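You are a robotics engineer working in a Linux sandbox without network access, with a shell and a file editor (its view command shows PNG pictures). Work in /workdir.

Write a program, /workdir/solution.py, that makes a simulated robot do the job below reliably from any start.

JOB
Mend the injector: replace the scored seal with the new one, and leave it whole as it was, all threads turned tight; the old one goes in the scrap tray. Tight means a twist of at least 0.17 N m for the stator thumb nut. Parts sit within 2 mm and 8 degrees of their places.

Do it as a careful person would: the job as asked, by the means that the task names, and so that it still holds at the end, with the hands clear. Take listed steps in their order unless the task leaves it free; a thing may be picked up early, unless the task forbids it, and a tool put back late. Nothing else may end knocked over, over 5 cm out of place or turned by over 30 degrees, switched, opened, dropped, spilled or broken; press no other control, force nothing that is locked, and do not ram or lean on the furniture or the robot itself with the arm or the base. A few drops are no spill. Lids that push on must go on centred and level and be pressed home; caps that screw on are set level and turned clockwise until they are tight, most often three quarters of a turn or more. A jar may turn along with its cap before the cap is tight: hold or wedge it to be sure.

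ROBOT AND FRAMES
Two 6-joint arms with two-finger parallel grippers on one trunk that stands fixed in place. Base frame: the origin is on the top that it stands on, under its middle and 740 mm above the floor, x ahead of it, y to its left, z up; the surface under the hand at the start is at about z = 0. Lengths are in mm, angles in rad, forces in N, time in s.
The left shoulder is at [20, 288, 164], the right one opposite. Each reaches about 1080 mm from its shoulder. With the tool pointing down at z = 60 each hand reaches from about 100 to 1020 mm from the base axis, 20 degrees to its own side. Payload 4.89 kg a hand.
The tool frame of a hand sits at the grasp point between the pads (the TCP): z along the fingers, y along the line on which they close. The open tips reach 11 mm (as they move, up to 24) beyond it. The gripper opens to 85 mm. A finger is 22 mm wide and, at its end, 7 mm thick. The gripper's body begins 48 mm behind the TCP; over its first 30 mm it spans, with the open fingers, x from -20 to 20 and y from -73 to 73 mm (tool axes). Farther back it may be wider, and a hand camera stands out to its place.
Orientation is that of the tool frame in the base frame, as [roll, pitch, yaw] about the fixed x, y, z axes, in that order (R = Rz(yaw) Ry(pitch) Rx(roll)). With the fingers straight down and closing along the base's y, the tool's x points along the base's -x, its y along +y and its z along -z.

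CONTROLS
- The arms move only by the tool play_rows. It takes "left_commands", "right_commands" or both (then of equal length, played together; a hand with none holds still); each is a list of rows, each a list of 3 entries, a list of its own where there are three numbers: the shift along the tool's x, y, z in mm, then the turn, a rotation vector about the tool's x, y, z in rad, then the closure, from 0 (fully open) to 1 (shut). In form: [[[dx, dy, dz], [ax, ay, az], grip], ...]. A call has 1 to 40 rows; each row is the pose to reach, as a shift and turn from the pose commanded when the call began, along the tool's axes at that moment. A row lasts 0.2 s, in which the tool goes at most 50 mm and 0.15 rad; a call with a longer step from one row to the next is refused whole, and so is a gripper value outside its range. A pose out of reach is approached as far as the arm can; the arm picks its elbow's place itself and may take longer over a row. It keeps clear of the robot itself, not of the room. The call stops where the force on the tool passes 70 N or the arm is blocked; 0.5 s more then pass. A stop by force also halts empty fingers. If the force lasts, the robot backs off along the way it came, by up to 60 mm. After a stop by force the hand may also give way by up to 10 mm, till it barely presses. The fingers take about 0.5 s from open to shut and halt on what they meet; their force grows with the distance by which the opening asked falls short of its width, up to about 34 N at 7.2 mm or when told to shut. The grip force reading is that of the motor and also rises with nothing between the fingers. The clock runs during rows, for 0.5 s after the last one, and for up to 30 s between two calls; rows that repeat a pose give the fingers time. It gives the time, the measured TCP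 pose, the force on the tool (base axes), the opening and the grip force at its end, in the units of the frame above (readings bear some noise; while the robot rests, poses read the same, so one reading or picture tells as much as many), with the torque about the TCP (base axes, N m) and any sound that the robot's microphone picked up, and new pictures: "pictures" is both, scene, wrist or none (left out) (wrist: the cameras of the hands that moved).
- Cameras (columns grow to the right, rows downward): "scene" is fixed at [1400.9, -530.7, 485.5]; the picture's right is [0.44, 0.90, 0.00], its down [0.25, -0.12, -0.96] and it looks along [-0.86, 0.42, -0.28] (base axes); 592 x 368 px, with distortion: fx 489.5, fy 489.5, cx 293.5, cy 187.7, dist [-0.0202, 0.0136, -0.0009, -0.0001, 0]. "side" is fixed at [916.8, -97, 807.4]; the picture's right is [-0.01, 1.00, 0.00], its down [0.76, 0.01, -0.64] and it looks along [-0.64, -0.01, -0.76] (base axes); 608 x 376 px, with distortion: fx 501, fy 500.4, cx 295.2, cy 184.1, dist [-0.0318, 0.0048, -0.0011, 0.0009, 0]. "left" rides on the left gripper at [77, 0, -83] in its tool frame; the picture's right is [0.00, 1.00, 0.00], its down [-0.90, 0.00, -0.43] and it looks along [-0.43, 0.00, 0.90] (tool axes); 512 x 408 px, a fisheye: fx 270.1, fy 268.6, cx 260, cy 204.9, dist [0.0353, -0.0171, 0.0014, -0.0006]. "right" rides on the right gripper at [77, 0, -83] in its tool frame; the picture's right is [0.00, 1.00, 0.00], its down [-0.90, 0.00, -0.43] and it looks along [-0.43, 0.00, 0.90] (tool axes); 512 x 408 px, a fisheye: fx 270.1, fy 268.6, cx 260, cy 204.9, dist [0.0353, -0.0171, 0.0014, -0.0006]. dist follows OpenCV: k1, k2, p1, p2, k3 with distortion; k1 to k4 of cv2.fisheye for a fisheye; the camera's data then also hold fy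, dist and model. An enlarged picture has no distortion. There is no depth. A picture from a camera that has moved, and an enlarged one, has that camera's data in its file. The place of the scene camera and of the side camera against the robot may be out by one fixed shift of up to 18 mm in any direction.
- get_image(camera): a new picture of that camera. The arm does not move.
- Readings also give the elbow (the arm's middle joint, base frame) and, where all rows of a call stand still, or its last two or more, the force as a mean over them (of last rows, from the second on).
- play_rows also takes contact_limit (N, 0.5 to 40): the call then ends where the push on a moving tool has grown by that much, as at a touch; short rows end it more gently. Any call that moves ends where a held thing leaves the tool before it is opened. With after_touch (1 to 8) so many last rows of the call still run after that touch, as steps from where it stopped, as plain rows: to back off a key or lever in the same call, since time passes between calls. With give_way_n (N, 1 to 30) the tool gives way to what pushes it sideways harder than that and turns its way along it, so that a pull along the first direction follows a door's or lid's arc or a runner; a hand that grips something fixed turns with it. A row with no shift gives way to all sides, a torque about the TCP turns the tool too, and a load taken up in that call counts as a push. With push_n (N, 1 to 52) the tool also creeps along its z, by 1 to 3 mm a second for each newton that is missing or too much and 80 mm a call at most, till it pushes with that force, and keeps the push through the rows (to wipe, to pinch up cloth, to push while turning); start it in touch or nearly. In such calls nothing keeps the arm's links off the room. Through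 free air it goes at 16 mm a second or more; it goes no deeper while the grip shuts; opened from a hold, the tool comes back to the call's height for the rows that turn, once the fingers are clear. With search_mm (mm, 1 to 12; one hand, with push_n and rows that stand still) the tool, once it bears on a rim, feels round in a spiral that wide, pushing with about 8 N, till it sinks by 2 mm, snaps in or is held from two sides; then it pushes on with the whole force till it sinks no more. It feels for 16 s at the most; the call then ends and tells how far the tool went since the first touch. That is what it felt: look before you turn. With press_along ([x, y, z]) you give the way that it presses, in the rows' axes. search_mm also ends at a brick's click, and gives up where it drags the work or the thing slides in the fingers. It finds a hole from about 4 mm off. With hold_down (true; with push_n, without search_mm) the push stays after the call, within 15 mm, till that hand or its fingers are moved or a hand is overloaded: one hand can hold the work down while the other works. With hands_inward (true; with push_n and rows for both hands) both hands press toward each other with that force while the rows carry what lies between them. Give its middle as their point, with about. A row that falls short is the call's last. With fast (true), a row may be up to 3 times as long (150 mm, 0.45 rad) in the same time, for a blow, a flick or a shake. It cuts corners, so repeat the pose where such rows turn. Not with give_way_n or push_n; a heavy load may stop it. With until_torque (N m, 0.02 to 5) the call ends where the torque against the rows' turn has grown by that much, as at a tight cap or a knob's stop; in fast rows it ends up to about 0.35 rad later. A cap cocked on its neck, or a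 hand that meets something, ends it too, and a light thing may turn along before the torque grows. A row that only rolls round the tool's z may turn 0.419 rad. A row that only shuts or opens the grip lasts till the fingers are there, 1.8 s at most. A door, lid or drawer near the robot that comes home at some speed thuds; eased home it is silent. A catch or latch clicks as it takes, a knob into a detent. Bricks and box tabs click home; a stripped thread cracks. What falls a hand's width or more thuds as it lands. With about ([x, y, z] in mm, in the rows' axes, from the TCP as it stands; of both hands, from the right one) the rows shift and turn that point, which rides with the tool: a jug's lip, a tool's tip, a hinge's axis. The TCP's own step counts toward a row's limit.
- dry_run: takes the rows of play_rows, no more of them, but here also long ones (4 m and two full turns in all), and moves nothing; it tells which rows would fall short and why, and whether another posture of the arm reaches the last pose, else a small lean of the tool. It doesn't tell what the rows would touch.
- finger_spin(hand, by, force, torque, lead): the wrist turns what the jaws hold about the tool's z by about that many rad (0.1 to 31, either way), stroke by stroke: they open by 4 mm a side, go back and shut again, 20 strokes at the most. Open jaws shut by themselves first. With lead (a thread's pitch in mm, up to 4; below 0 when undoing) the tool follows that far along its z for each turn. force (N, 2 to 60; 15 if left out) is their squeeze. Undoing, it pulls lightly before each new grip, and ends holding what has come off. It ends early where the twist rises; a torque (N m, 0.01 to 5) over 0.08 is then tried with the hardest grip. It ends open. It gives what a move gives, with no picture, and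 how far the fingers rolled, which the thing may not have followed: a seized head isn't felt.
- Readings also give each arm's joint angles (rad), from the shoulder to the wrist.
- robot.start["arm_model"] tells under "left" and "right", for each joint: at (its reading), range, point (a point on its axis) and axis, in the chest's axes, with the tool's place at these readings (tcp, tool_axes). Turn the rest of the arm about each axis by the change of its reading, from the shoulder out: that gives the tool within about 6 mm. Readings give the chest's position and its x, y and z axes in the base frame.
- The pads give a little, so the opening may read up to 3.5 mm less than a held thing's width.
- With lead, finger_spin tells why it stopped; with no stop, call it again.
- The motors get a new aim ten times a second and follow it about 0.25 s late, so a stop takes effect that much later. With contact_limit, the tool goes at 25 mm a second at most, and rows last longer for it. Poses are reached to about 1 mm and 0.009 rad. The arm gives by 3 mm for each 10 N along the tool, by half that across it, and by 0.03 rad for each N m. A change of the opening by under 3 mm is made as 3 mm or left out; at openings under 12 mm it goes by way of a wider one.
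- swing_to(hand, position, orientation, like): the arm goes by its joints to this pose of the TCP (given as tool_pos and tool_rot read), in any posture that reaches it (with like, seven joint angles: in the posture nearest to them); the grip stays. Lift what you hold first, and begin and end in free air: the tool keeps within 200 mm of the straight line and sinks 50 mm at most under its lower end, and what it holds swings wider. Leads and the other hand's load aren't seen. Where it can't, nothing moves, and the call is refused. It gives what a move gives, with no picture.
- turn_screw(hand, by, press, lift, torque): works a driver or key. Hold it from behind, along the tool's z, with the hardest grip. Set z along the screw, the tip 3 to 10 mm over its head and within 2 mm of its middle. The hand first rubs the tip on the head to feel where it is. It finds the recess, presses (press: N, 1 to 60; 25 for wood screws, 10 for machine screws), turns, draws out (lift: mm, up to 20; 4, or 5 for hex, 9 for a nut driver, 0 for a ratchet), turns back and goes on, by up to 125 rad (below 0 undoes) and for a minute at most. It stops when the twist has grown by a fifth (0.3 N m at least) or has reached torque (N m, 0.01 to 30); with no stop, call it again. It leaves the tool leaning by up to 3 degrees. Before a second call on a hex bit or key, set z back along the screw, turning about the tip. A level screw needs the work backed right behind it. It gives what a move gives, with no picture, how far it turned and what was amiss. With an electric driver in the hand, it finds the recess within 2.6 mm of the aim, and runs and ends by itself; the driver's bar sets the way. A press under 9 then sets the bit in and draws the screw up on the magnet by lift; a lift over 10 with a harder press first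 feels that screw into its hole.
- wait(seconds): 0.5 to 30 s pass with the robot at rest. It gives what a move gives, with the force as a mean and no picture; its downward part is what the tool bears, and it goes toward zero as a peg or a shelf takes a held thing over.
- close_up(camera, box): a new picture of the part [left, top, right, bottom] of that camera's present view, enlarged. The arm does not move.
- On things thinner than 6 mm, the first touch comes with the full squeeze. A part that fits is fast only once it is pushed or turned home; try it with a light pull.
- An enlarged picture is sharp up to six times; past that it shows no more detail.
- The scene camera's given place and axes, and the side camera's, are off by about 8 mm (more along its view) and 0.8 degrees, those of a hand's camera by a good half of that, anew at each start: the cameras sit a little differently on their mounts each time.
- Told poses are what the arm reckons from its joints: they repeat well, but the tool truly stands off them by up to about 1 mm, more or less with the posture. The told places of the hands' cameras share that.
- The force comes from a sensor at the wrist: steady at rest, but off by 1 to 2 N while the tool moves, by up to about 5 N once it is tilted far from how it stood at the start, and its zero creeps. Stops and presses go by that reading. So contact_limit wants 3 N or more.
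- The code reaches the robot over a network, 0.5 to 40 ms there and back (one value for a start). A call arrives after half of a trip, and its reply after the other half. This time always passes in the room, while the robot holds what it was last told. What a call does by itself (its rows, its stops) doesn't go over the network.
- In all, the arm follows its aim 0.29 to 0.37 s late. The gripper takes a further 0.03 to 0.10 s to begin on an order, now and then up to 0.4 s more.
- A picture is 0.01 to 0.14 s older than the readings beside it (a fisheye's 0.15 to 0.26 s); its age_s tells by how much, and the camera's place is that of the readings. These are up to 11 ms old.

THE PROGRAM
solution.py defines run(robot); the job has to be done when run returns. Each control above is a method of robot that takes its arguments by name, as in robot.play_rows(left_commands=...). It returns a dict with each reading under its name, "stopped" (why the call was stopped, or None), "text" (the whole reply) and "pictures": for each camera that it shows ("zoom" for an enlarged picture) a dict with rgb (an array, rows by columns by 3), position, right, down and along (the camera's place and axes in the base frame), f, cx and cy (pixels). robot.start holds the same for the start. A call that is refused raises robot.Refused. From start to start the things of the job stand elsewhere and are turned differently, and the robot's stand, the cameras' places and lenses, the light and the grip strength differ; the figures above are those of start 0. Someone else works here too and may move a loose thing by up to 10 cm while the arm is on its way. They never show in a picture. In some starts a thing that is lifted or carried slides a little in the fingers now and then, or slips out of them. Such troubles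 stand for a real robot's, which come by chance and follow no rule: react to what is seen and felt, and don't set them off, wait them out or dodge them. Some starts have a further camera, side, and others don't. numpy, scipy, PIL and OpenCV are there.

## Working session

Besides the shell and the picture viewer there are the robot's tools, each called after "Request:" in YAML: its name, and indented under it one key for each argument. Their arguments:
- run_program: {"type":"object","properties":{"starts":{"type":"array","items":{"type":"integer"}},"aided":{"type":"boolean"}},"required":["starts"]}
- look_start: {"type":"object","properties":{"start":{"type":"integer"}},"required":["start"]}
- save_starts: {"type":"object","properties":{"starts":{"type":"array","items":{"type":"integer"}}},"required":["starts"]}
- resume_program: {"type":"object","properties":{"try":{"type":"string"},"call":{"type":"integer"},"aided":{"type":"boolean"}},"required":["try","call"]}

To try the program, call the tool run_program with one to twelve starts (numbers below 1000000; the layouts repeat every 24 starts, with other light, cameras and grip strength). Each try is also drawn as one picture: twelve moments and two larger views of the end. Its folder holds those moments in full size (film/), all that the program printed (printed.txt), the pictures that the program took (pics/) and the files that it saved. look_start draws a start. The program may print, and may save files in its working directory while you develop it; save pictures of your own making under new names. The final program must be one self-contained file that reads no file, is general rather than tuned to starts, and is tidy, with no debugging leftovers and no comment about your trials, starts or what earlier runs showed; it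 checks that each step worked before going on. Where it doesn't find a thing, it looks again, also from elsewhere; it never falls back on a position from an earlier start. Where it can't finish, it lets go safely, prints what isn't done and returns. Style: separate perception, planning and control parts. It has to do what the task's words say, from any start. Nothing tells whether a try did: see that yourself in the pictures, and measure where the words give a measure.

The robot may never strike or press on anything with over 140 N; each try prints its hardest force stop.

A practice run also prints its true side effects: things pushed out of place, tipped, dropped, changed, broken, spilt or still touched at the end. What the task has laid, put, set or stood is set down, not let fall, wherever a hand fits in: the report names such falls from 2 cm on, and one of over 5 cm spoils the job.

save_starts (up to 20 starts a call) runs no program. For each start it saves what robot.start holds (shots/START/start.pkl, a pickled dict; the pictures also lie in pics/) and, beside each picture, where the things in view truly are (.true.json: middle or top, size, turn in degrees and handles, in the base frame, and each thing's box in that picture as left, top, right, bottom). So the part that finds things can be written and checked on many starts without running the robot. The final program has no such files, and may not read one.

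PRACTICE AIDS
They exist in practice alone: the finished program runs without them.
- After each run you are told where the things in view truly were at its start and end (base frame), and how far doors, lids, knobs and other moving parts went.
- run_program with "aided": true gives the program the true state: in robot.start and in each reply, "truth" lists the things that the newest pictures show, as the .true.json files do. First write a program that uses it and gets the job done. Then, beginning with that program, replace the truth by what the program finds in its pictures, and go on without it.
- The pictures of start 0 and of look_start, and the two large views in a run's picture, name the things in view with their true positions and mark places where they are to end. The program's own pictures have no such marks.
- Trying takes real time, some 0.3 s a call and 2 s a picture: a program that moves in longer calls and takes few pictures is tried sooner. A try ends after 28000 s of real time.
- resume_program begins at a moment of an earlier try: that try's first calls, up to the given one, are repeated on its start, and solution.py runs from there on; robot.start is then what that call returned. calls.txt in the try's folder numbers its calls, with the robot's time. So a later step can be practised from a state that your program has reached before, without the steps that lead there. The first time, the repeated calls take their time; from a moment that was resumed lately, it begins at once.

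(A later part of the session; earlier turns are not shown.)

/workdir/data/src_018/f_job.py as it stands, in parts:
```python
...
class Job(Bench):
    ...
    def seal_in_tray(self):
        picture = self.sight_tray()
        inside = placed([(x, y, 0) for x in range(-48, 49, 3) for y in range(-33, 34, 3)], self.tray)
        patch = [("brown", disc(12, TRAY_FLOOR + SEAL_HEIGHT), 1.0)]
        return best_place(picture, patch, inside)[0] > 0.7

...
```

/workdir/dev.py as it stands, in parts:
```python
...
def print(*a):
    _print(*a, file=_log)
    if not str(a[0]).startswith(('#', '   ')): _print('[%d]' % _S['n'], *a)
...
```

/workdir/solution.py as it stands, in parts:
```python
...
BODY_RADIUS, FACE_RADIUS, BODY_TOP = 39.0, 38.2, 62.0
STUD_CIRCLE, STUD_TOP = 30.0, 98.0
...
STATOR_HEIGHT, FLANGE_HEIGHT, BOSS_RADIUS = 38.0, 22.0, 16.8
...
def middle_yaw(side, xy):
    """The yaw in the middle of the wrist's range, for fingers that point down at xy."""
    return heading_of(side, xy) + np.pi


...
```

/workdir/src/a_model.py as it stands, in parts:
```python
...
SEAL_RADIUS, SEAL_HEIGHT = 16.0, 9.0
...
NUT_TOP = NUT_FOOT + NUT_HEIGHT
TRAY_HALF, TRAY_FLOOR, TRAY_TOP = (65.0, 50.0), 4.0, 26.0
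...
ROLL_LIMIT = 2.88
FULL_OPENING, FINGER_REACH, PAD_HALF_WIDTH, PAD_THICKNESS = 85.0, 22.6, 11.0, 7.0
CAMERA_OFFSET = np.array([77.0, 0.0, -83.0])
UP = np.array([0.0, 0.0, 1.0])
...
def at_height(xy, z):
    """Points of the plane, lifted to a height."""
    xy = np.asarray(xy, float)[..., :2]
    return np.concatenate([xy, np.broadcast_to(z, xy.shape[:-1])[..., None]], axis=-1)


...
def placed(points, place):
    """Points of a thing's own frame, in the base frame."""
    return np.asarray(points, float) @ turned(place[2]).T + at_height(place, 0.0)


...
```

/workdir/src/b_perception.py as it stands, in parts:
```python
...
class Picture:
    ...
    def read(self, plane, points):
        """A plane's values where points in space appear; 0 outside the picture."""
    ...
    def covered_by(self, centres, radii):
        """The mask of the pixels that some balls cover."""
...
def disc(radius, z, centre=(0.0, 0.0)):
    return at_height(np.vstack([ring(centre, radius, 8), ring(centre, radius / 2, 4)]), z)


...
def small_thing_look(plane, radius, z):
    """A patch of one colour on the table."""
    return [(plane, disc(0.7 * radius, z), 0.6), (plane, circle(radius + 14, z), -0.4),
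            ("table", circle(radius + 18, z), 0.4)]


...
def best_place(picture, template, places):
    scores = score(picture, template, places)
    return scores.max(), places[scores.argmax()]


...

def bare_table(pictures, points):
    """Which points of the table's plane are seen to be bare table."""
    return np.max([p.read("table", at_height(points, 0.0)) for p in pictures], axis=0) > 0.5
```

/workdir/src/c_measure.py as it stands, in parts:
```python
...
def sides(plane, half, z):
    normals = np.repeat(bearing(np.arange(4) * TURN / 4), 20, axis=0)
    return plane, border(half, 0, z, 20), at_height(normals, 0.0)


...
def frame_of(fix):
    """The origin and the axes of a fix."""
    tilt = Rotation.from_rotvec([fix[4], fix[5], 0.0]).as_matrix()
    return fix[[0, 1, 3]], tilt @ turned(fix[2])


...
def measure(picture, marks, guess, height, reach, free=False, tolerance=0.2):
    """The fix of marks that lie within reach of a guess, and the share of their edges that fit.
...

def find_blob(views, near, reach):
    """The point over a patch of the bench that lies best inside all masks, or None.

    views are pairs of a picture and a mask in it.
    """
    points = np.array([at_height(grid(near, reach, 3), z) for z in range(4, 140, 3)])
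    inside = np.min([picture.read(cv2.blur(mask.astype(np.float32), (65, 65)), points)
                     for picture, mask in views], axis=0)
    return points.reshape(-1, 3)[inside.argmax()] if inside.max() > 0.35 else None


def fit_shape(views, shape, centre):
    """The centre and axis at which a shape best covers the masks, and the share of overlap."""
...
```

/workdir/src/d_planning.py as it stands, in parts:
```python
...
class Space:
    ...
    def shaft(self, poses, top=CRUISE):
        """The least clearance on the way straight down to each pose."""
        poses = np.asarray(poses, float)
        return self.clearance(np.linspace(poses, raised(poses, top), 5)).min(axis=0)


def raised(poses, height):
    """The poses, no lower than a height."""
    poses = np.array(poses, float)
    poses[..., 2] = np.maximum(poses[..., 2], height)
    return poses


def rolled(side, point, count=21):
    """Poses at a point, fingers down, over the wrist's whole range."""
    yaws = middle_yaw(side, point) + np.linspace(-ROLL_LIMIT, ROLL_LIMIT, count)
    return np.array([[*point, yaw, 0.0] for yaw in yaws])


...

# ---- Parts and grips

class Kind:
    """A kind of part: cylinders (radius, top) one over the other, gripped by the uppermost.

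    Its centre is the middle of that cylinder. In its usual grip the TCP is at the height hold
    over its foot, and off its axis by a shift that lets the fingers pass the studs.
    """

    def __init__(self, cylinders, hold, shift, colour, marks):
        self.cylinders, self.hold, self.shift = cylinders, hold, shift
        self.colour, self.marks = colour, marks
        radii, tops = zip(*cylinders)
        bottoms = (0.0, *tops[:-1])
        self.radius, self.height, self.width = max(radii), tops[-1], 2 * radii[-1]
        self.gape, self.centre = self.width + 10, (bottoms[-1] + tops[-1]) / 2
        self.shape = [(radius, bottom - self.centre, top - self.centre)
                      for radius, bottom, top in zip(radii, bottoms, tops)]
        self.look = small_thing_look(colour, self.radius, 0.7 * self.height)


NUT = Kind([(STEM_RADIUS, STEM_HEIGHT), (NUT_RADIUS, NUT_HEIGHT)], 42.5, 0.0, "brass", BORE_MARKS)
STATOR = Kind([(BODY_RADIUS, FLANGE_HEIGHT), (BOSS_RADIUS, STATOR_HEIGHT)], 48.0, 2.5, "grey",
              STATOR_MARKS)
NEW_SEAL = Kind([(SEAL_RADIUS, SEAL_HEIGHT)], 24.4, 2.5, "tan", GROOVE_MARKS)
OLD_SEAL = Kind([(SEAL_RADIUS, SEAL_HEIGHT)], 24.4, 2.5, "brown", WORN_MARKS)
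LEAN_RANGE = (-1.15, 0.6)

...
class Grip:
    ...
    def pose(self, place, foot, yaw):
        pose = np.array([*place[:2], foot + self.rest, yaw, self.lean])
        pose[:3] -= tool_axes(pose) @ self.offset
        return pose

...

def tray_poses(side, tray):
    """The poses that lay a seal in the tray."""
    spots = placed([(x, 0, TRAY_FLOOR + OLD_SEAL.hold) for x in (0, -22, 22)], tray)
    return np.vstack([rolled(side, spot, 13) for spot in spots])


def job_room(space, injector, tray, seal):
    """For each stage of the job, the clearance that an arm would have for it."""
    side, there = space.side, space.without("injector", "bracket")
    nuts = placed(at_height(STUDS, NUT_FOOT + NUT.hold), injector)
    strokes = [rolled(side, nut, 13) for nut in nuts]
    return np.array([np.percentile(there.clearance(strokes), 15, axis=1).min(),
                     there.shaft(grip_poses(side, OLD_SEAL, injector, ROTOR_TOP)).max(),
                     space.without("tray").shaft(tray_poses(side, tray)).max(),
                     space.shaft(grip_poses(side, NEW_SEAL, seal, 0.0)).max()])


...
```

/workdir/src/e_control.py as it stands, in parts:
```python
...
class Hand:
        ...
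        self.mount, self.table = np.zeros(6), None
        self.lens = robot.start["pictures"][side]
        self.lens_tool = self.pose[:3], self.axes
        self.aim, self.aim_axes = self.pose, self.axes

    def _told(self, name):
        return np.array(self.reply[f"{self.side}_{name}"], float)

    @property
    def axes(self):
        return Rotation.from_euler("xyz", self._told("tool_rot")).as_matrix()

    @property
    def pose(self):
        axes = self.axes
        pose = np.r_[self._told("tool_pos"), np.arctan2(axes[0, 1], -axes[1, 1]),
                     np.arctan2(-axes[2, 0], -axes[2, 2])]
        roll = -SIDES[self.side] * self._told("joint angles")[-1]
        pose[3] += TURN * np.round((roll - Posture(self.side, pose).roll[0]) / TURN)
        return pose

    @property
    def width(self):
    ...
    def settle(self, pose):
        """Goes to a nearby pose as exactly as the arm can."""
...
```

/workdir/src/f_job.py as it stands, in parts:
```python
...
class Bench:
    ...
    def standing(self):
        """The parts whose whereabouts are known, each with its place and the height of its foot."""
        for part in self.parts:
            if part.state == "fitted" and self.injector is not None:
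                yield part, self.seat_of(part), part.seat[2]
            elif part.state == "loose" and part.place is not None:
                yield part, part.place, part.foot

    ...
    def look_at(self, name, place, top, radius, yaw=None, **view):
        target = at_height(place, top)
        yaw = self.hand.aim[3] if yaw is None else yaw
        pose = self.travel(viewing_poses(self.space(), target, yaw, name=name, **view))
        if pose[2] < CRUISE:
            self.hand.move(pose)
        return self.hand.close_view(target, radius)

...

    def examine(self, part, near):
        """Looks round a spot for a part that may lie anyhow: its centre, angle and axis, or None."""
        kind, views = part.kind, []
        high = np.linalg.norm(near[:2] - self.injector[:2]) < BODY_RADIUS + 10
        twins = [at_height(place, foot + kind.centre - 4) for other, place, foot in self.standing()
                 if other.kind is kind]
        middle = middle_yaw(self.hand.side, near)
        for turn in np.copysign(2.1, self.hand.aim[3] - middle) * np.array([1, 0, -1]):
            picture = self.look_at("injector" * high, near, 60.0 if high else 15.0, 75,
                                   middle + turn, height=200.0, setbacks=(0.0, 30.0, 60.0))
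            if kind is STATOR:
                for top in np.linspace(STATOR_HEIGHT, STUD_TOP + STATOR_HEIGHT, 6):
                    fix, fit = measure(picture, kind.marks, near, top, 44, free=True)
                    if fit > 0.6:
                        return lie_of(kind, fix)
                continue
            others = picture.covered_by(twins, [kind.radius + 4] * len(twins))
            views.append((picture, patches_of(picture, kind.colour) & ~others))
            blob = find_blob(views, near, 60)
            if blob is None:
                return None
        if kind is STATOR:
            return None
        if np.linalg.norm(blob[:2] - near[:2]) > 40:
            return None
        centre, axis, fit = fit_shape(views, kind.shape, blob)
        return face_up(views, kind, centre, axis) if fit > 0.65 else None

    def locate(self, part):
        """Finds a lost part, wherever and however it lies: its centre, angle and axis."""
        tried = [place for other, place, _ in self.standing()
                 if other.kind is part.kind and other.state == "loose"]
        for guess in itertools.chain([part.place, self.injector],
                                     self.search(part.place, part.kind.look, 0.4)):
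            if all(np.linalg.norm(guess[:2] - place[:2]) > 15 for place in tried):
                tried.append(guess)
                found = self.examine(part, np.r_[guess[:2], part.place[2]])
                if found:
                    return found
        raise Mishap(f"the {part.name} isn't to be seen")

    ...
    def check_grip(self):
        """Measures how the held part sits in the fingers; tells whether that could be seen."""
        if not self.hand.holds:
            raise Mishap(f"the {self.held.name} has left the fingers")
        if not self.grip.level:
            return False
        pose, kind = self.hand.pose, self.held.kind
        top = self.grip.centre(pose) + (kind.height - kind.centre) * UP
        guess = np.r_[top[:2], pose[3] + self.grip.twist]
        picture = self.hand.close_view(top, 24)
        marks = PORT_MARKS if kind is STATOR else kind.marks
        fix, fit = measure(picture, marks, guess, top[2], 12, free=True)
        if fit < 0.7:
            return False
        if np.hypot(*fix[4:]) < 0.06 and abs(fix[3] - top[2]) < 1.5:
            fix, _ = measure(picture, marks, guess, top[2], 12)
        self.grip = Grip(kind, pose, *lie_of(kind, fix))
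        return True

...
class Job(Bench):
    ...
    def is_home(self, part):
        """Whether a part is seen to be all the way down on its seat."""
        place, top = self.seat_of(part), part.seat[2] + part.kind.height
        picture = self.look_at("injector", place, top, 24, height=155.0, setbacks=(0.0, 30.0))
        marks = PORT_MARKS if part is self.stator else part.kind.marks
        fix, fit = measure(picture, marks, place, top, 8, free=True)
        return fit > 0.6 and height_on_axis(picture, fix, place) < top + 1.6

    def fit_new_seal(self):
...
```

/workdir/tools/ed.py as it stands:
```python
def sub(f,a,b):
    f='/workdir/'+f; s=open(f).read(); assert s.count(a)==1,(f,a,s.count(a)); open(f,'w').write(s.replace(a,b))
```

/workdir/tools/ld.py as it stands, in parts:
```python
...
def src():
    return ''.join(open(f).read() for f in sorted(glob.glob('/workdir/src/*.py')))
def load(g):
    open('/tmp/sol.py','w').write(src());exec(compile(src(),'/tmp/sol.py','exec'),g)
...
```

```bash
cd /workdir && tail -c +27800 src/f_job.py; cat dev.py; cat tools/ld.py; cat tools/build.sh; grep -n "def " data/src_018/f_job.py; nproc; free -g
```

```text
       stator = self.stator
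        if stator.state != "fitted":
            seats = grip_poses(self.hand.side, STATOR, self.injector, BODY_TOP)
            self.pick(stator, self.space_at_injector(STATOR.gape).shaft(seats))
            self.sight_injector(self.seat_yaw(TURN))
            self.mate(self.seat_yaw(TURN), STUD_TOP, STUD_TOP - BODY_TOP - 10, 10.0)
            self.release("fitted")
            self.withdraw()
        if not self.is_home(stator):
            self.pull_off(stator, 18.0)
            raise Mishap("the stator isn't home")

    def fit_nut(self, nut):
        hand, thread_start = self.hand, NUT_FOOT + PITCH * (THREAD_TURNS + 0.5)
        if nut.state == "loose":
            self.pick(nut)
        self.sight_injector()
        low, high = self.strokes_at(nut)
        yaw = np.clip(hand.aim[3], low, high)
        if self.held:
            self.mate(yaw, STUD_TOP, 4.0, 5.0)
            self.release("fitted")
            free_turns = THREAD_TURNS
        else:
            nut.place, free_turns = self.seat_of(nut), 0.0
            self.close_on(nut, [np.r_[nut.place[:2], thread_start + NUT.hold, yaw, 0.0]], NUT.width)
        turns, stroke = 0.0, (high - low) / TURN
        while turns < 2 * THREAD_TURNS:
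            rise = max(-PITCH * stroke, NUT_FOOT + NUT.hold - 0.5 - hand.aim[2])
            hand.wind(("jaws", NUT.gape), ("roll", high), ("jaws", NUT.width - 4.4), ("rise", rise))
            turns += stroke
            step = ROLL_STEP if turns < free_turns + 0.1 else 0.16
            if hand.wind(("roll", low), step=step, torque=SNUG_TORQUE) and self.tighten(low, high):
                hand.jaws(NUT.gape)
                self.withdraw()
                if self.is_home(nut):
                    return
                break
        self.let_go()
        self.remove_nut(nut)
        raise Mishap(f"the {nut.name} doesn't go down tight")

    def tighten(self, low, high):
        """Turns a snug nut slowly with the hardest grip; tells whether it has become tight."""
        hand = self.hand
        for torque in (TIGHT_TORQUE, TIGHT_TORQUE, TIGHT_TORQUE, ENOUGH_TORQUE, ENOUGH_TORQUE):
            if hand.aim[3] - low < 0.7:
                hand.wind(("jaws", NUT.gape), ("roll", min(high, low + 3)))
            if hand.opening > NUT.width - 10:
                hand.jaws(NUT.width - 10)
            yaw, more = hand.aim[3], max(torque - hand.twist, 0.08)
            if hand.wind(("roll", yaw - 0.7), step=0.03, torque=more) and yaw - hand.aim[3] < 0.12:
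                return True
        return False

    def stand_clear(self):
        self.let_go()
        top = max(height for height in (CRUISE, 240.0, 300.0)
                  if height == CRUISE or self.space().shaft(self.hand.aim, height) > 0)
        self.hand.move(raised(self.hand.aim, top))


def run(robot):
    job = Job(robot)
    steps = list(job.steps())
    try:
        while steps:
            _, step, arguments = steps[0]
            job.attempt(step, arguments)
            steps.pop(0)
        print("The injector is mended, and the old seal is in the scrap tray.")
    except (Mishap, robot.Refused) as trouble:
        print(f"Giving up: {trouble}. Not done: {'; '.join(name for name, *_ in steps)}.")
    try:
        job.stand_clear()
    except (Mishap, robot.Refused) as trouble:
        print(f"The hand isn't clear: {trouble}.")


# ---- dev logging (not part of the final program)
import time as _t, pickle as _pk, sys as _sys
np.set_printoptions(precision=2, suppress=True, linewidth=200)
_log = open('log.txt', 'w', buffering=1); _print = print
def print(*a):
    _print(*a, file=_log)
    if not str(a[0]).startswith(('#', '   ')): _print('[%d]' % _S['n'], *a)
_run, _measure, _cal = run, measure, calibrate
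_N = {id(v): k for k, v in list(globals().items()) if k.endswith('_MARKS')}
_S = dict(n=0, clock=0, pics=0)
def measure(picture, marks, guess, height, reach, *a, **k):
    fix, fit = _measure(picture, marks, guess, height, reach, *a, **k)
    print('   measure', _N.get(id(marks)), 'guess', np.array(guess), '%.1f' % height, '->', fix[:4], np.round(fix[4:] * 1000), 'fit %.2f' % fit)
    return fix, fit
def calibrate(*a):
    r = _cal(*a); print('   calibrate', *r); return r
class _Spy:
    def __init__(s, robot): s.r = robot; s.start = robot.start; s.Refused = robot.Refused
    def __getattr__(s, name):
        def call(**k):
            f = _sys._getframe(1); names = []
            while f and f.f_code.co_name not in ('attempt', 'run'):
                if not f.f_code.co_name.startswith('_'): names.append(f.f_code.co_name)
                f = f.f_back
            r = getattr(s.r, name)(**k); _S['n'] += 1; where = '<'.join(names)
            if name == 'dry_run':
                if 'short' in r['text']: print('#%d DRY' % _S['n'], where, r['text'][:200])
                return r
            if name == 'play_rows':
                h = 'left' if 'left_commands' in k else 'right'; R = Rotation.from_euler('xyz', r[h + '_tool_rot']).as_matrix()
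                extra = ' | '.join(l[:110] for l in r['text'].split('\n') if not l.startswith(('left', 'right', 'chest', 'clock')))
                print('#%d %.0f' % (_S['n'], r['clock']), h[0], where, r[h + '_tool_pos'], '%.0f' % np.degrees(np.arctan2(R[0, 1], -R[1, 1])), 'F', r[h + '_ft_force'], 'Tz', r[h + '_wrist_torque'][2], 'w', r[h + '_grip_width'], r[h + '_grip_force'], extra)
            else:
                print('#%d' % _S['n'], name, where)
                for c, p in r.get('pictures', {}).items():
                    _pk.dump(dict(p, rgb=cv2.imencode('.png', p['rgb'])[1]), open('p%03d.pkl' % _S['n'], 'wb'))
            return r
        return call
def run(robot):
    t = _t.time()
    try: _run(_Spy(robot))
    finally: print('real %.0f cpu %.0f' % (_t.time() - t, _t.process_time()))
import pickle,glob,json,numpy as np,sys
sys.path.insert(0,'/workdir/tools')
def survey(s):
    return pickle.load(open(f'/workdir/data/survey{s}.pkl','rb'))
def src():
    return ''.join(open(f).read() for f in sorted(glob.glob('/workdir/src/*.py')))
def load(g):
    open('/tmp/sol.py','w').write(src());exec(compile(src(),'/tmp/sol.py','exec'),g)
np.set_printoptions(precision=2,suppress=True,linewidth=170)
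from mont import mont
import cv2,re
def shot(run,n):
    p=pickle.load(open(f'/workdir/runs/{run}/p{n:03d}.pkl','rb')); p['rgb']=cv2.imdecode(p['rgb'],1); return p
import os
def log(run): return open(f'/workdir/runs/{run}/'+('log.txt' if os.path.exists(f'/workdir/runs/{run}/log.txt') else 'printed.txt')).read().split('\n')
def nums(s): return [float(x) for x in re.findall(r'-?\d+\.?\d*(?:e-?\d+)?',s)]
def mount_of(run):
    l=[l for l in log(run) if l.startswith('   calibrate')]; return np.array(nums(l[-1])[:6]) if l else np.zeros(6)
def shots(run,pat):
    "(n, following measure lines) of pictures whose stack matches"
    L=log(run); out=[]
    for i,l in enumerate(L):
        m=re.match(r'#(\d+) (close_up|get_image) (.*)',l)
        if m:
            ms=[]; j=i+1
            while j<len(L) and L[j].startswith('   '): ms.append(L[j]); j+=1
            if re.search(pat,l+' '.join(ms)): out.append((int(m.group(1)),ms))
    return out
def table_of(g,run,side=None):
    "table colour of the working hand's camera, from the survey"
    L=log(run); hand=[l for l in L if 'jaws<calibrate_camera' in l][0].split()[2]
    ns=[n for n,_ in shots(run,'wide_view<survey')]
    return g['Picture'](shot(run,ns[0] if hand=='l' else ns[1])).table
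def pic(g,run,n):
    return g['Picture'](shot(run,n),mount_of(run),table_of(g,run))
def bgr(p): return np.ascontiguousarray((p.shot if hasattr(p,'shot') else p)['rgb'][...,::-1])
#!/bin/bash
# tools/build.sh [extra.py]: concatenates src into solution.py
cd /workdir; cat src/*.py $1 > solution.py; python3 -c "import ast;ast.parse(open('solution.py').read())"; wc -l solution.py
15:    def __init__(self, name, kind, foot, state="fitted"):
23:    def __init__(self, robot):
38:    def solids(self):
46:    def space(self, opening=None):
53:    def travel(self, goal, opening=None):
61:    def withdraw(self):
65:    def make_room(self, room_for, workers=SIDES, ignore=()):
79:    def robot_mask(self, picture):
87:    def spot(self, pictures, look, least, period=0.0):
99:    def search(self, near, look, least, period=0.0):
113:    def look_at(self, name, place, top, radius, yaw=None, **view):
119:    def sight_injector(self, yaw=None):
136:    def sight_tray(self):
148:    def sight(self, part, yaw=None):
163:    def close_on(self, part, pose):
176:    def take(self, part):
180:    def check_held(self):
184:    def check_grip(self):
199:    def release(self, state):
206:    def pick(self, part, later_room=np.inf):
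216:    def lower(self, pose, foot):
228:    def set_aside(self):
237:    def recover(self):
253:    def steps(self):
266:    def attempt(self, step, arguments):
277:    def survey(self):
301:    def uncover_seal(self):
310:    def calibrate_camera(self):
336:    def stud(self, index):
339:    def strokes_at(self, index):
347:    def remove_nut(self, index):
373:    def grip_fitted(self, part):
381:    def remove_stator(self):
395:    def scrap_old_seal(self):
415:    def seal_in_tray(self):
421:    def mate(self, place, foot, yaw, entry, force):
439:    def seat_yaw(self, foot, period):
448:    def fit_new_seal(self):
464:    def fit_stator(self):
478:    def fit_nut(self, index):
499:    def tighten(self, low, high):
512:    def inspect(self):
521:    def stand_clear(self):
528:def run(robot):
2
               total        used        free      shared  buff/cache   available
Mem:               3           0           3           0           0           3
Swap:              0           0           0
```

```bash
cd /workdir && sed -n '/def scrap_old_seal/,/def fit_new_seal/p;/def inspect/,/^def run/p' data/src_018/f_job.py; cat tools/t_feas.py; ls runs | tail -30; ls runs/018_start26 | head -20
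```

```text
    def scrap_old_seal(self):
        seal, hand = self.old_seal, self.hand
        if seal.state == "fitted":
            self.grip_fitted(seal)
            seat = hand.aim[2]
            if hand.feel(STUD_TOP + OLD_SEAL.hold + 6, 40.0):
                hand.strain(seat)
                raise Mishap("the old seal sticks on its pins")
            seal.foot = hand.pose[2] - OLD_SEAL.hold
            self.take(seal)
            self.withdraw()
        else:
            self.pick(seal)
        self.sight_tray()
        poses = tray_poses(hand.side, self.tray)
        room = self.space().without("tray").shaft(poses)
        self.lower(best_pose(poses, room, hand.aim[3]), TRAY_FLOOR)
        if not self.seal_in_tray():
            raise Mishap("the old seal isn't in the scrap tray")

    def seal_in_tray(self):
        picture = self.sight_tray()
        inside = placed([(x, y, 0) for x in range(-48, 49, 3) for y in range(-33, 34, 3)], self.tray)
        patch = [("brown", disc(12, TRAY_FLOOR + SEAL_HEIGHT), 1.0)]
        return best_place(picture, patch, inside)[0] > 0.7

    def mate(self, place, foot, yaw, entry, force):
        """Lowers the held part on to its seat, which it enters by a depth; feels for the way in."""
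        hand = self.hand
        self.travel(raised(self.grip.pose(place, foot, yaw), CRUISE))
        hand.move(self.grip.pose(place, max(foot + entry, NUT_TOP - 10) + 12, yaw))
        twist = self.grip.twist
        self.check_grip()
        if self.held.kind is not NUT:
            yaw += twist - self.grip.twist
        seat = self.grip.pose(place, foot, yaw)
        for nudge in NUDGES:
            hand.settle(np.r_[seat[:2] + nudge, hand.aim[2], seat[3:]])
            hand.feel(seat[2] - 6, force)
            if hand.pose[2] < seat[2] + 3.5:
                return seat
            hand.strain(hand.pose[2] + 5)
        raise Mishap(f"the {self.held.name} doesn't go on")

    def seat_yaw(self, foot, period):
        """The yaw at which the held part can go on the injector's axis."""
        poses = self.grip.poses(self.hand.side, self.injector, foot, period)
        room = self.space().without("injector", "bracket").shaft(poses)
        pose = best_pose(poses, room, self.hand.aim[3])
        if pose is None:
            raise Mishap(f"there is no room to fit the {self.held.name}")
        return pose[3]

    def fit_new_seal(self):
    def inspect(self):
        """Checks that the injector is whole, with each nut down on the stator."""
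        self.sight_injector()
        for index, nut in enumerate(self.nuts):
            picture = self.look_at("injector", self.stud(index), NUT_TOP, 20, setbacks=(0.0,))
            fix, fit = measure(picture, BORE_MARKS, self.stud(index), NUT_TOP, 6)
            if fit < 0.7 or np.linalg.norm(fix[:2] - self.stud(index)[:2]) > 1.5:
                raise Mishap(f"{nut.name} isn't down on the stator")

    def stand_clear(self):
        self.recover()
        top = max(height for height in (CRUISE, 240.0, 300.0)
                  if height == CRUISE or self.space().shaft(self.hand.aim, height) > 0)
        self.hand.move(raised(self.hand.aim, top))


def run(robot):
import sys,time;sys.path.insert(0,'tools')
from ld import *;load(globals())
def told(r,h):
    R=Rotation.from_euler('xyz',r[h+'_tool_rot']).as_matrix();p=np.r_[r[h+'_tool_pos'],np.arctan2(R[1,0],R[0,0]),np.arcsin(-R[2,0])]
    ro=Posture(h,p).roll[0];p[3]+=wrap(ro)-ro;return p
LF=pickle.load(open('data/leaflets.pkl','rb'))
pl=lambda t:np.array([*t.get('centre',t.get('top'))[:2],np.radians(t['yaw'])])
if __name__=='__main__':
  for s in range(24,48):
   for r in(survey(s)[3],pickle.load(open(f'shots/{s-24}/start.pkl','rb'))):
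    p,t,_,st=survey(s);I,T,S=pl(t['valve stator']),pl(t['scrap']),pl(t['new seal']);so=bench_solids(I,T,LF[s]);t0=time.time();o=''
    for w,i in(('left','right'),('right','left')):
        h0=Posture(i,told(r,i)).stance[0,0];best=(-200,0,0,0,0,0)
        for path in parking_paths(Space(i,so),told(r,i)):
            P=path[-1];c=Space(i,so).clearance(P)
            sp=Space(w,so+arm_solids(i,P),42);si=sp.without('injector','bracket')
            def six(pl,z):
                y=pl[2]+np.pi/2+np.arange(6)*np.pi/3;m=middle_yaw(w,pl);return np.array([[*pl[:2],z,m+wrap(a-m),0] for a in y])
            g=[min(si.clearance(rolled(w,[*q,126.5],13)).min() for q in ring(I,30,3,stud_angle(I))),si.shaft(six(I,91)).max(),
               sp.shaft(six(S+[0,0,0],24.4)).max(),max(sp.without('tray').shaft(rolled(w,q,9)).max() for q in placed([[-25,0,30],[0,0,30],[25,0,30]],T))]
            sc=min(min(g),25)
            if sc>best[0]+2:best=(sc,h0,*Posture(i,P).stance[0,:2],c,np.round(g))
            if sc>=25:break
        o+='| %s %4.0f h %4.1f>%4.1f %.1f (%3.0f) %-26s'%(w[0],*best)
    print(s,o,'%.1f'%(time.time()-t0))
015_start34
015_start35
016_start36
016_start37
016_start38
016_start39
016_start40
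016_start41
016_start42
016_start43
016_start44
016_start45
016_start46
016_start47
017_start24
017_start27
017_start35
017_start44
018_start25
018_start26
018_start28
018_start29
018_start30
018_start31
018_start32
018_start33
018_start34
018_start36
018_start37
018_start38
calls.txt
film
film.png
log.txt
p004.pkl
p005.pkl
p010.pkl
p013.pkl
p016.pkl
p019.pkl
p022.pkl
p025.pkl
p054.pkl
p083.pkl
p110.pkl
p127.pkl
p139.pkl
p148.pkl
p151.pkl
p162.pkl
```

```bash
cd /workdir && cat > /tmp/e1.py <<'EOF'
import sys; sys.path.insert(0,'tools')
from ed import sub
sub('src/a_model.py','''FULL_OPENING, FINGER_REACH, PAD_HALF_WIDTH, PAD_THICKNESS = 85.0, 22.6, 11.0, 7.0
''','''FULL_OPENING, PAD_HALF_WIDTH, PAD_THICKNESS = 85.0, 11.0, 7.0
FINGER_REACH, SHUT_REACH = 22.6, 24.0   # of the tips beyond the TCP: half open, and shut
''')
sub('src/e_control.py','''    @property
    def twist(self):''','''    @property
    def holds(self):
        """Whether the fingers are squeezing something."""
        return self.width > self.opening + 2.5

    @property
    def twist(self):''')
sub('src/b_perception.py','''def bare_table(''','''def seal_in_tray(picture, tray):
    """Whether the old seal is seen on the tray's floor."""
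    inside = placed([(x, y, 0) for x in range(-48, 49, 3) for y in range(-33, 34, 3)], tray)
    patch = [("brown", disc(12, TRAY_FLOOR + SEAL_HEIGHT), 1.0)]
    return best_place(picture, patch, inside)[0] > 0.7


def bare_table(''')
sub('src/c_measure.py','''def find_blob(''','''def patches_of(picture, colour):
    """The mask of a colour, without specks and holes."""
    return ndimage.binary_fill_holes(cv2.blur(picture.planes[colour], (5, 5)) > 0.5)


def find_blob(''')
sub('src/d_planning.py','''def tray_poses(side, tray):
    """The poses that lay a seal in the tray."""
    spots = placed([(x, 0, TRAY_FLOOR + OLD_SEAL.hold) for x in (0, -22, 22)], tray)
    return np.vstack([rolled(side, spot, 13) for spot in spots])
''','''def tray_spots(tray):
    """The spots at which a seal may be laid in the tray, the best first."""
    return placed([(x, 0, 0) for x in (0, -22, 22)], tray)
''')
sub('src/d_planning.py','''    strokes = [rolled(side, nut, 13) for nut in nuts]
''','''    strokes = [rolled(side, nut, 13) for nut in nuts]
    scrap = [rolled(side, spot, 13)
             for spot in at_height(tray_spots(tray), TRAY_FLOOR + OLD_SEAL.hold)]
''')
sub('src/d_planning.py','shaft(tray_poses(side, tray))','shaft(scrap)')
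sub('src/d_planning.py','''        self.look = small_thing_look(colour, self.radius, 0.7 * self.height)
''','''        self.look = small_thing_look(colour, self.radius, 0.7 * self.height)

    def lie_of(self, fix):
        """The centre, angle and axis of a part whose top is at a fix."""
        top, axes = frame_of(fix)
        return top - (self.height - self.centre) * axes[:, 2], fix[2], axes[:, 2]
''')
sub('src/f_job.py','return lie_of(kind, fix)','return kind.lie_of(fix)')
sub('src/f_job.py','*lie_of(kind, fix)','*kind.lie_of(fix)')
sub('src/f_job.py','''        fix, fit = measure(picture, marks, place, top, 8, free=True)
        return fit > 0.6 and height_on_axis(picture, fix, place) < top + 1.6
''','''        fix, fit = measure(picture, marks, place, top, 8, free=part.kind is not NUT)
        return fit > 0.6 and fix[3] < top + 1.8 and np.linalg.norm(fix[:2] - place[:2]) < 2.2
''')
EOF
python3 /tmp/e1.py; cat tools/ed.py; grep -n "def mont" -A12 tools/mont.py
```

```text
def sub(f,a,b):
    f='/workdir/'+f; s=open(f).read(); assert s.count(a)==1,(f,a,s.count(a)); open(f,'w').write(s.replace(a,b))
2:def mont(files,cols,out,scale=1.0,labels=None):
3-    ims=[]
4-    for i,f in enumerate(files):
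5-        im=cv2.imread(f) if isinstance(f,str) else f
6-        if im is None: im=np.zeros((100,100,3),np.uint8)
7-        im=cv2.resize(im,None,fx=scale,fy=scale,interpolation=cv2.INTER_AREA if scale<1 else cv2.INTER_CUBIC)
8-        lab=labels[i] if labels else (f[-28:] if isinstance(f,str) else str(i))
9-        cv2.putText(im,lab,(3,12),0,0.4,(0,255,255),1)
10-        ims.append(im)
11-    H=max(i.shape[0] for i in ims);W=max(i.shape[1] for i in ims)
12-    rows=(len(ims)+cols-1)//cols
13-    M=np.zeros((rows*H,cols*W,3),np.uint8)
14-    for i,im in enumerate(ims):
```

View /workdir/runs/018_start32/film.png

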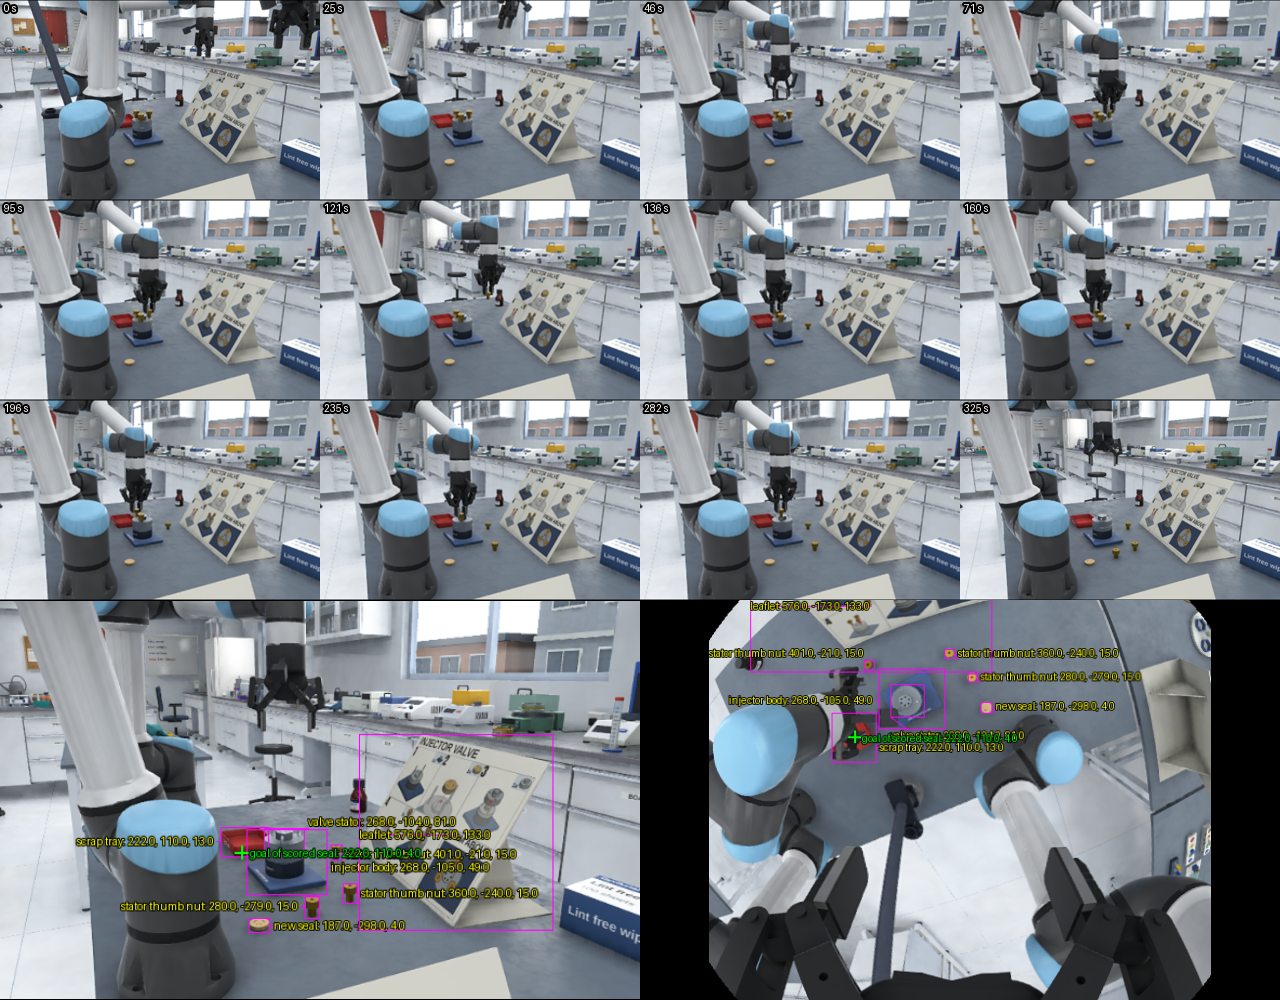

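```bash
cd /workdir && cat > /tmp/e2.py <<'EOF'
import sys,re; sys.path.insert(0,'tools')
from ed import sub
s=open('src/f_job.py').read()
a=s.index('    def examine(self'); b=s.index('    def locate(self')
s=s[:a]+'''    def views_around(self, near):
        """Yields close views of a spot from three sides."""
        high = np.linalg.norm(near[:2] - self.injector[:2]) < BODY_RADIUS + 10
        middle = middle_yaw(self.hand.side, near)
        for turn in np.copysign(2.1, self.hand.aim[3] - middle) * np.array([1, 0, -1]):
            yield self.look_at("injector" if high else "", near, 60.0 if high else 15.0, 75,
                               middle + turn, height=200.0, setbacks=(0.0, 30.0, 60.0))

    def examine(self, part, near):
        """Looks round a spot for a part that may lie anyhow: its lie, or None."""
        if part is self.stator:
            return stator_lie(self.views_around(near), near)
        twins = [at_height(place, foot + other.kind.centre - 4)
                 for other, place, foot in self.standing() if other.kind is part.kind]
        return small_part_lie(self.views_around(near), near, part.kind, twins)

'''+s[b:]
s=s.replace('''"""Finds a lost part, wherever and however it lies: its centre, angle and axis."""''','''"""Finds the lie of a lost part, wherever it is."""''')
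open('src/f_job.py','w').write(s)

# move Kind to the measuring part
s=open('src/d_planning.py').read()
a=s.index('class Kind:'); b=s.index('LEAN_RANGE =')
kind=s[a:b]
s=s[:a]+s[b:]
s=s.replace('# ---- Parts and grips','# ---- Grips')
open('src/d_planning.py','w').write(s)
open('src/c_measure.py','a').write('''# ---- Parts. The *lie* of one that may be tipped is its centre, its angle and its axis.

'''+kind.replace('The centre, angle and axis of a part whose top is at a fix.','The lie of a part whose top is at a fix.')+'''

def stator_lie(pictures, near):
    """The stator's lie from the first picture that shows its ports near a place, or None."""
    for picture in pictures:
        for top in np.linspace(STATOR_HEIGHT, STUD_TOP + STATOR_HEIGHT, 6):
            fix, fit = measure(picture, STATOR.marks, near, top, 44, free=True)
            if fit > 0.6:
                return STATOR.lie_of(fix)
    return None


def small_part_lie(pictures, near, kind, twins):
    """The lie of a nut or seal near a place, or None. twins are the centres of others like it."""
    views = []
    for picture in pictures:
        others = picture.covered_by(twins, [kind.radius + 4] * len(twins))
        views.append((picture, patches_of(picture, kind.colour) & ~others))
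        blob = find_blob(views, near, 45)
        if blob is None:
            return None
    centre, axis, fit = fit_shape(views, kind.shape, blob)
    if fit < 0.65:
        return None
    upward = np.copysign(1, axis[2]) * axis
    if upward[2] < 0.9 or kind is OLD_SEAL:
        return centre, near[2], axis if kind is NUT else upward
    top = centre + (kind.height - kind.centre) * upward
    for picture, _ in views:
        fix, fit = measure(picture, kind.marks, np.r_[top[:2], near[2]], top[2], 8, free=True)
        if fit > 0.7 and abs(fix[3] - top[2]) < 8:
            return centre, *kind.lie_of(fix)[1:]
    return centre, near[2], -upward


''')
EOF
python3 /tmp/e2.py; tail -c 300 src/b_perception.py | cat -A | tail -5; tools/build.sh dev.py; python3 -m pyflakes solution.py 2>&1 | head; python3 -c "
import sys;sys.path.insert(0,'tools')
from ld import *;load(globals());print('ok')"; cat src/*.py | awk 'length>100{print FILENAME": "FNR": "$0}'
```

```text
def bare_table(pictures, points):$
    """Which points of the table's plane are seen to be bare table."""$
    return np.max([p.read("table", at_height(points, 0.0)) for p in pictures], axis=0) > 0.5$
$
$
1906 solution.py
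python3.13: No module named pyflakes
ok
-: 1421:         hand.settle(raised(pose, max(NUT_TOP if over_injector else STATOR_HEIGHT, pose[2] - 12) + 28))
```

```bash
cd /workdir && cat > tools/lint.py <<'EOF'
import sys,dis,builtins,re,ast;sys.path.insert(0,'tools')
from ld import src
s=src();g={};c=compile(s,'sol','exec');exec(c,g)
used=set()
def walk(c):
    for i in dis.get_instructions(c):
        if i.opname in('LOAD_GLOBAL','LOAD_NAME'):
            used.add(i.argval)
            if i.argval not in g and not hasattr(builtins,i.argval): print('undefined',i.argval,'in',c.co_name)
    for k in c.co_consts:
        if hasattr(k,'co_code'): walk(k)
walk(c)
print('unused globals',[k for k in g if k not in used and not k.startswith('__') and k!='run'])
t=ast.parse(s);attrs={n.attr for n in ast.walk(t) if isinstance(n,ast.Attribute) and isinstance(n.ctx,ast.Load)}
defs={f.name for k in ast.walk(t) if isinstance(k,ast.ClassDef) for f in k.body if isinstance(f,ast.FunctionDef)}|{n.attr for n in ast.walk(t) if isinstance(n,ast.Attribute) and isinstance(n.ctx,ast.Store)}
print('unused members',[d for d in defs if d not in attrs and not d.startswith('__')])
print('unknown members',{n.attr for n in ast.walk(t) if isinstance(n,ast.Attribute) and ast.unparse(n.value).split('.')[-1] in('self','hand','kind','part','grip','nut','seal') and n.attr not in defs})
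for i,l in enumerate(s.split('\n')):
    if len(l)>100: print('long',i+1,l)
EOF
python3 - <<'EOF'
import sys; sys.path.insert(0,'/workdir/tools')
from ed import sub
sub('src/f_job.py','''        hand.settle(raised(pose, max(NUT_TOP if over_injector else STATOR_HEIGHT, pose[2] - 12) + 28))
''','''        top = max(NUT_TOP if over_injector else STATOR_HEIGHT, pose[2] - 12)
        hand.settle(raised(pose, top + 28))
''')
EOF
python3 tools/lint.py; tools/build.sh dev.py
```

```text
unused globals []
unused members []
unknown members set()
1907 solution.py
```

Request:
run_program:
  starts: [26,30,32,37]

```text
start 26: the program ran to its end; ended at 634 s after 359 calls; force stops 0; side effects: none; picture: runs/019_start26/film.png
truly, at the start (base frame, mm): new seal middle [156.0, -247.0, 4.0], turned 120.0 degrees; valve stator middle [168.0, -128.0, 81.0], turned -89.0 degrees; stator thumb nut middle [198.0, -127.0, 99.0], turned -89.0 degrees; stator thumb nut middle [153.0, -102.0, 99.0], turned -89.0 degrees; stator thumb nut middle [154.0, -154.0, 99.0], turned -89.0 degrees; scrap top [154.0, 92.0, 4.0], turned -89.0 degrees; lint free wipes box middle [568.0, -569.0, 35.0], turned -82.0 degrees; leaflet middle [397.0, -215.0, 133.0], turned -83.0 degrees; amber bottle middle [564.0, -854.0, 88.0], turned -8.0 degrees; chemical jar middle [435.0, -867.0, 43.0], turned 8.0 degrees
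truly, at the end (base frame, mm): new seal middle [159.0, -259.0, 4.0], turned 25.0 degrees; valve stator middle [300.0, 120.0, 19.0], turned -82.0 degrees; stator thumb nut middle [239.0, -259.0, 15.0], turned 56.0 degrees; stator thumb nut middle [19.0, -219.0, 15.0], turned 38.0 degrees; stator thumb nut middle [180.0, -20.0, 15.0], turned 46.0 degrees; scored seal middle [152.0, 89.0, 8.0], turned -87.0 degrees; scrap top [154.0, 92.0, 4.0], turned -89.0 degrees; injector body middle [168.0, -128.0, 49.0], turned -89.0 degrees; leaflet middle [397.0, -215.0, 133.0], turned -83.0 degrees; scrap tray middle [154.0, 92.0, 13.0], turned -89.0 degrees
[169] Trying again: the new seal has slid in the fingers.
[195] Trying again: the new seal has slid in the fingers.
[220] Trying again: the new seal has slid in the fingers.
[247] Trying again: the new seal has slid in the fingers.
[272] Trying again: the new seal has slid in the fingers.
[297] Trying again: the new seal has slid in the fingers.
[324] Trying again: the new seal has slid in the fingers.
[349] Giving up: the new seal has slid in the fingers. Not done: fit the new seal; put the stator back; screw the first nut tight; screw the second nut tight; screw the third nut tight.
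[359] The hand isn't clear: the left hand didn't get there: it fell short.
[359] real 814 cpu 22

start 30: the program ran to its end; ended at 700 s after 407 calls; force stops 0; side effects: none; picture: runs/019_start30/film.png
truly, at the start (base frame, mm): new seal middle [146.0, 50.0, 4.0], turned 63.0 degrees; valve stator middle [124.0, -80.0, 81.0], turned 134.0 degrees; stator thumb nut middle [102.0, -101.0, 99.0], turned 134.0 degrees; stator thumb nut middle [153.0, -89.0, 99.0], turned 134.0 degrees; stator thumb nut middle [117.0, -51.0, 99.0], turned 134.0 degrees; scrap top [284.0, -232.0, 4.0], turned 134.0 degrees
truly, at the end (base frame, mm): new seal middle [124.0, -81.0, 71.0], turned 14.0 degrees; valve stator middle [340.0, 0.0, 19.0], turned 130.0 degrees; stator thumb nut middle [241.0, 21.0, 15.0], turned -64.0 degrees; stator thumb nut middle [281.0, -80.0, 15.0], turned -98.0 degrees; stator thumb nut middle [220.0, 101.0, 15.0], turned -82.0 degrees; scored seal middle [283.0, -236.0, 8.0], turned 162.0 degrees; scrap top [284.0, -232.0, 4.0], turned 134.0 degrees; injector body middle [124.0, -80.0, 49.0], turned 134.0 degrees; scrap tray middle [284.0, -232.0, 13.0], turned 134.0 degrees
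[189] Trying again: the stator isn't between the fingers.
[244] Trying again: the stator has slid in the fingers.
[269] Trying again: the stator has slid in the fingers.
[295] Trying again: the stator has slid in the fingers.
[322] Trying again: the stator has slid in the fingers.
[347] Trying again: the stator has slid in the fingers.
[372] Trying again: the stator has slid in the fingers.
[397] Giving up: the stator has slid in the fingers. Not done: put the stator back; screw the first nut tight; screw the second nut tight; screw the third nut tight.
[407] real 863 cpu 48

start 32: the program ran to its end; ended at 619 s after 302 calls; force stops 0; side effects: none; picture: runs/019_start32/film.png
truly, at the start (base frame, mm): new seal middle [187.0, -298.0, 4.0], turned -11.0 degrees; valve stator middle [268.0, -105.0, 81.0], turned -80.0 degrees; stator thumb nut middle [298.0, -100.0, 99.0], turned -80.0 degrees; stator thumb nut middle [249.0, -82.0, 99.0], turned -80.0 degrees; stator thumb nut middle [258.0, -133.0, 99.0], turned -80.0 degrees; scrap top [222.0, 110.0, 4.0], turned -80.0 degrees; leaflet middle [576.0, -173.0, 133.0], turned -89.0 degrees; lint free wipes box middle [727.0, -484.0, 35.0], turned -73.0 degrees; injector body middle [268.0, -105.0, 49.0], turned -80.0 degrees
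truly, at the end (base frame, mm): new seal middle [269.0, -105.0, 71.0], turned -80.0 degrees; valve stator middle [380.0, 39.0, 19.0], turned -85.0 degrees; stator thumb nut middle [400.0, -60.0, 15.0], turned 62.0 degrees; stator thumb nut middle [320.0, -240.0, 15.0], turned 62.0 degrees; stator thumb nut middle [140.0, -140.0, 15.0], turned 52.0 degrees; scored seal middle [220.0, 107.0, 8.0], turned -75.0 degrees; scrap top [222.0, 110.0, 4.0], turned -80.0 degrees; injector body middle [268.0, -105.0, 49.0], turned -80.0 degrees; scrap tray middle [222.0, 110.0, 13.0], turned -80.0 degrees; leaflet middle [576.0, -173.0, 133.0], turned -89.0 degrees
[168] Trying again: the new seal has slid in the fingers.
[174] Trying again: the left hand didn't get there: stopped in row 6 (left hand): the held thing left the tool; the commanded pose is now the measured one.
[225] Trying again: stopped in row 2 (left hand): the held thing left the tool; the commanded pose is now the measured one.
[240] Trying again: the left hand didn't get there: stopped in row 3 (left hand): the held thing left the tool; the commanded pose is now the measured one.
[255] Trying again: the left hand didn't get there: stopped in row 3 (left hand): the held thing left the tool; the commanded pose is now the measured one.
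[270] Trying again: the left hand didn't get there: stopped in row 3 (left hand): the held thing left the tool; the commanded pose is now the measured one.
[284] Trying again: stopped in row 16 (left hand): the held thing left the tool; the commanded pose is now the measured one.
[299] Giving up: the left hand didn't get there: stopped in row 3 (left hand): the held thing left the tool; the commanded pose is now the measured one. Not done: fit the new seal; put the stator back; screw the first nut tight; screw the second nut tight; screw the third nut tight.
[302] real 771 cpu 13

start 37: the program ran to its end; ended at 651 s after 358 calls; force stops 0; side effects: none; picture: runs/019_start37/film.png
truly, at the start (base frame, mm): new seal middle [75.0, 120.0, 4.0], turned -106.0 degrees; valve stator middle [156.0, 50.0, 81.0], turned 56.0 degrees; stator thumb nut middle [131.0, 67.0, 99.0], turned 56.0 degrees; stator thumb nut middle [154.0, 20.0, 99.0], turned 56.0 degrees; stator thumb nut middle [183.0, 63.0, 99.0], turned 56.0 degrees; scrap top [41.0, -138.0, 4.0], turned 56.0 degrees
truly, at the end (base frame, mm): new seal middle [340.0, -80.0, 4.0], turned -62.0 degrees; valve stator middle [201.0, -161.0, 19.0], turned 50.0 degrees; stator thumb nut middle [300.0, 19.0, 15.0], turned 165.0 degrees; stator thumb nut middle [240.0, -61.0, 15.0], turned -168.0 degrees; stator thumb nut middle [280.0, 140.0, 15.0], turned -156.0 degrees; scored seal middle [45.0, -137.0, 8.0], turned 64.0 degrees; scrap top [41.0, -138.0, 4.0], turned 56.0 degrees; injector body middle [156.0, 50.0, 49.0], turned 56.0 degrees; scrap tray middle [41.0, -138.0, 13.0], turned 56.0 degrees
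[169] Trying again: the new seal has slid in the fingers.
[196] Trying again: the new seal has slid in the fingers.
[221] Trying again: the new seal has slid in the fingers.
[246] Trying again: the new seal has slid in the fingers.
[271] Trying again: the new seal has slid in the fingers.
[296] Trying again: the new seal has slid in the fingers.
[323] Trying again: the new seal has slid in the fingers.
[348] Giving up: the new seal has slid in the fingers. Not done: fit the new seal; put the stator back; screw the first nut tight; screw the second nut tight; screw the third nut tight.
[358] real 826 cpu 22
```

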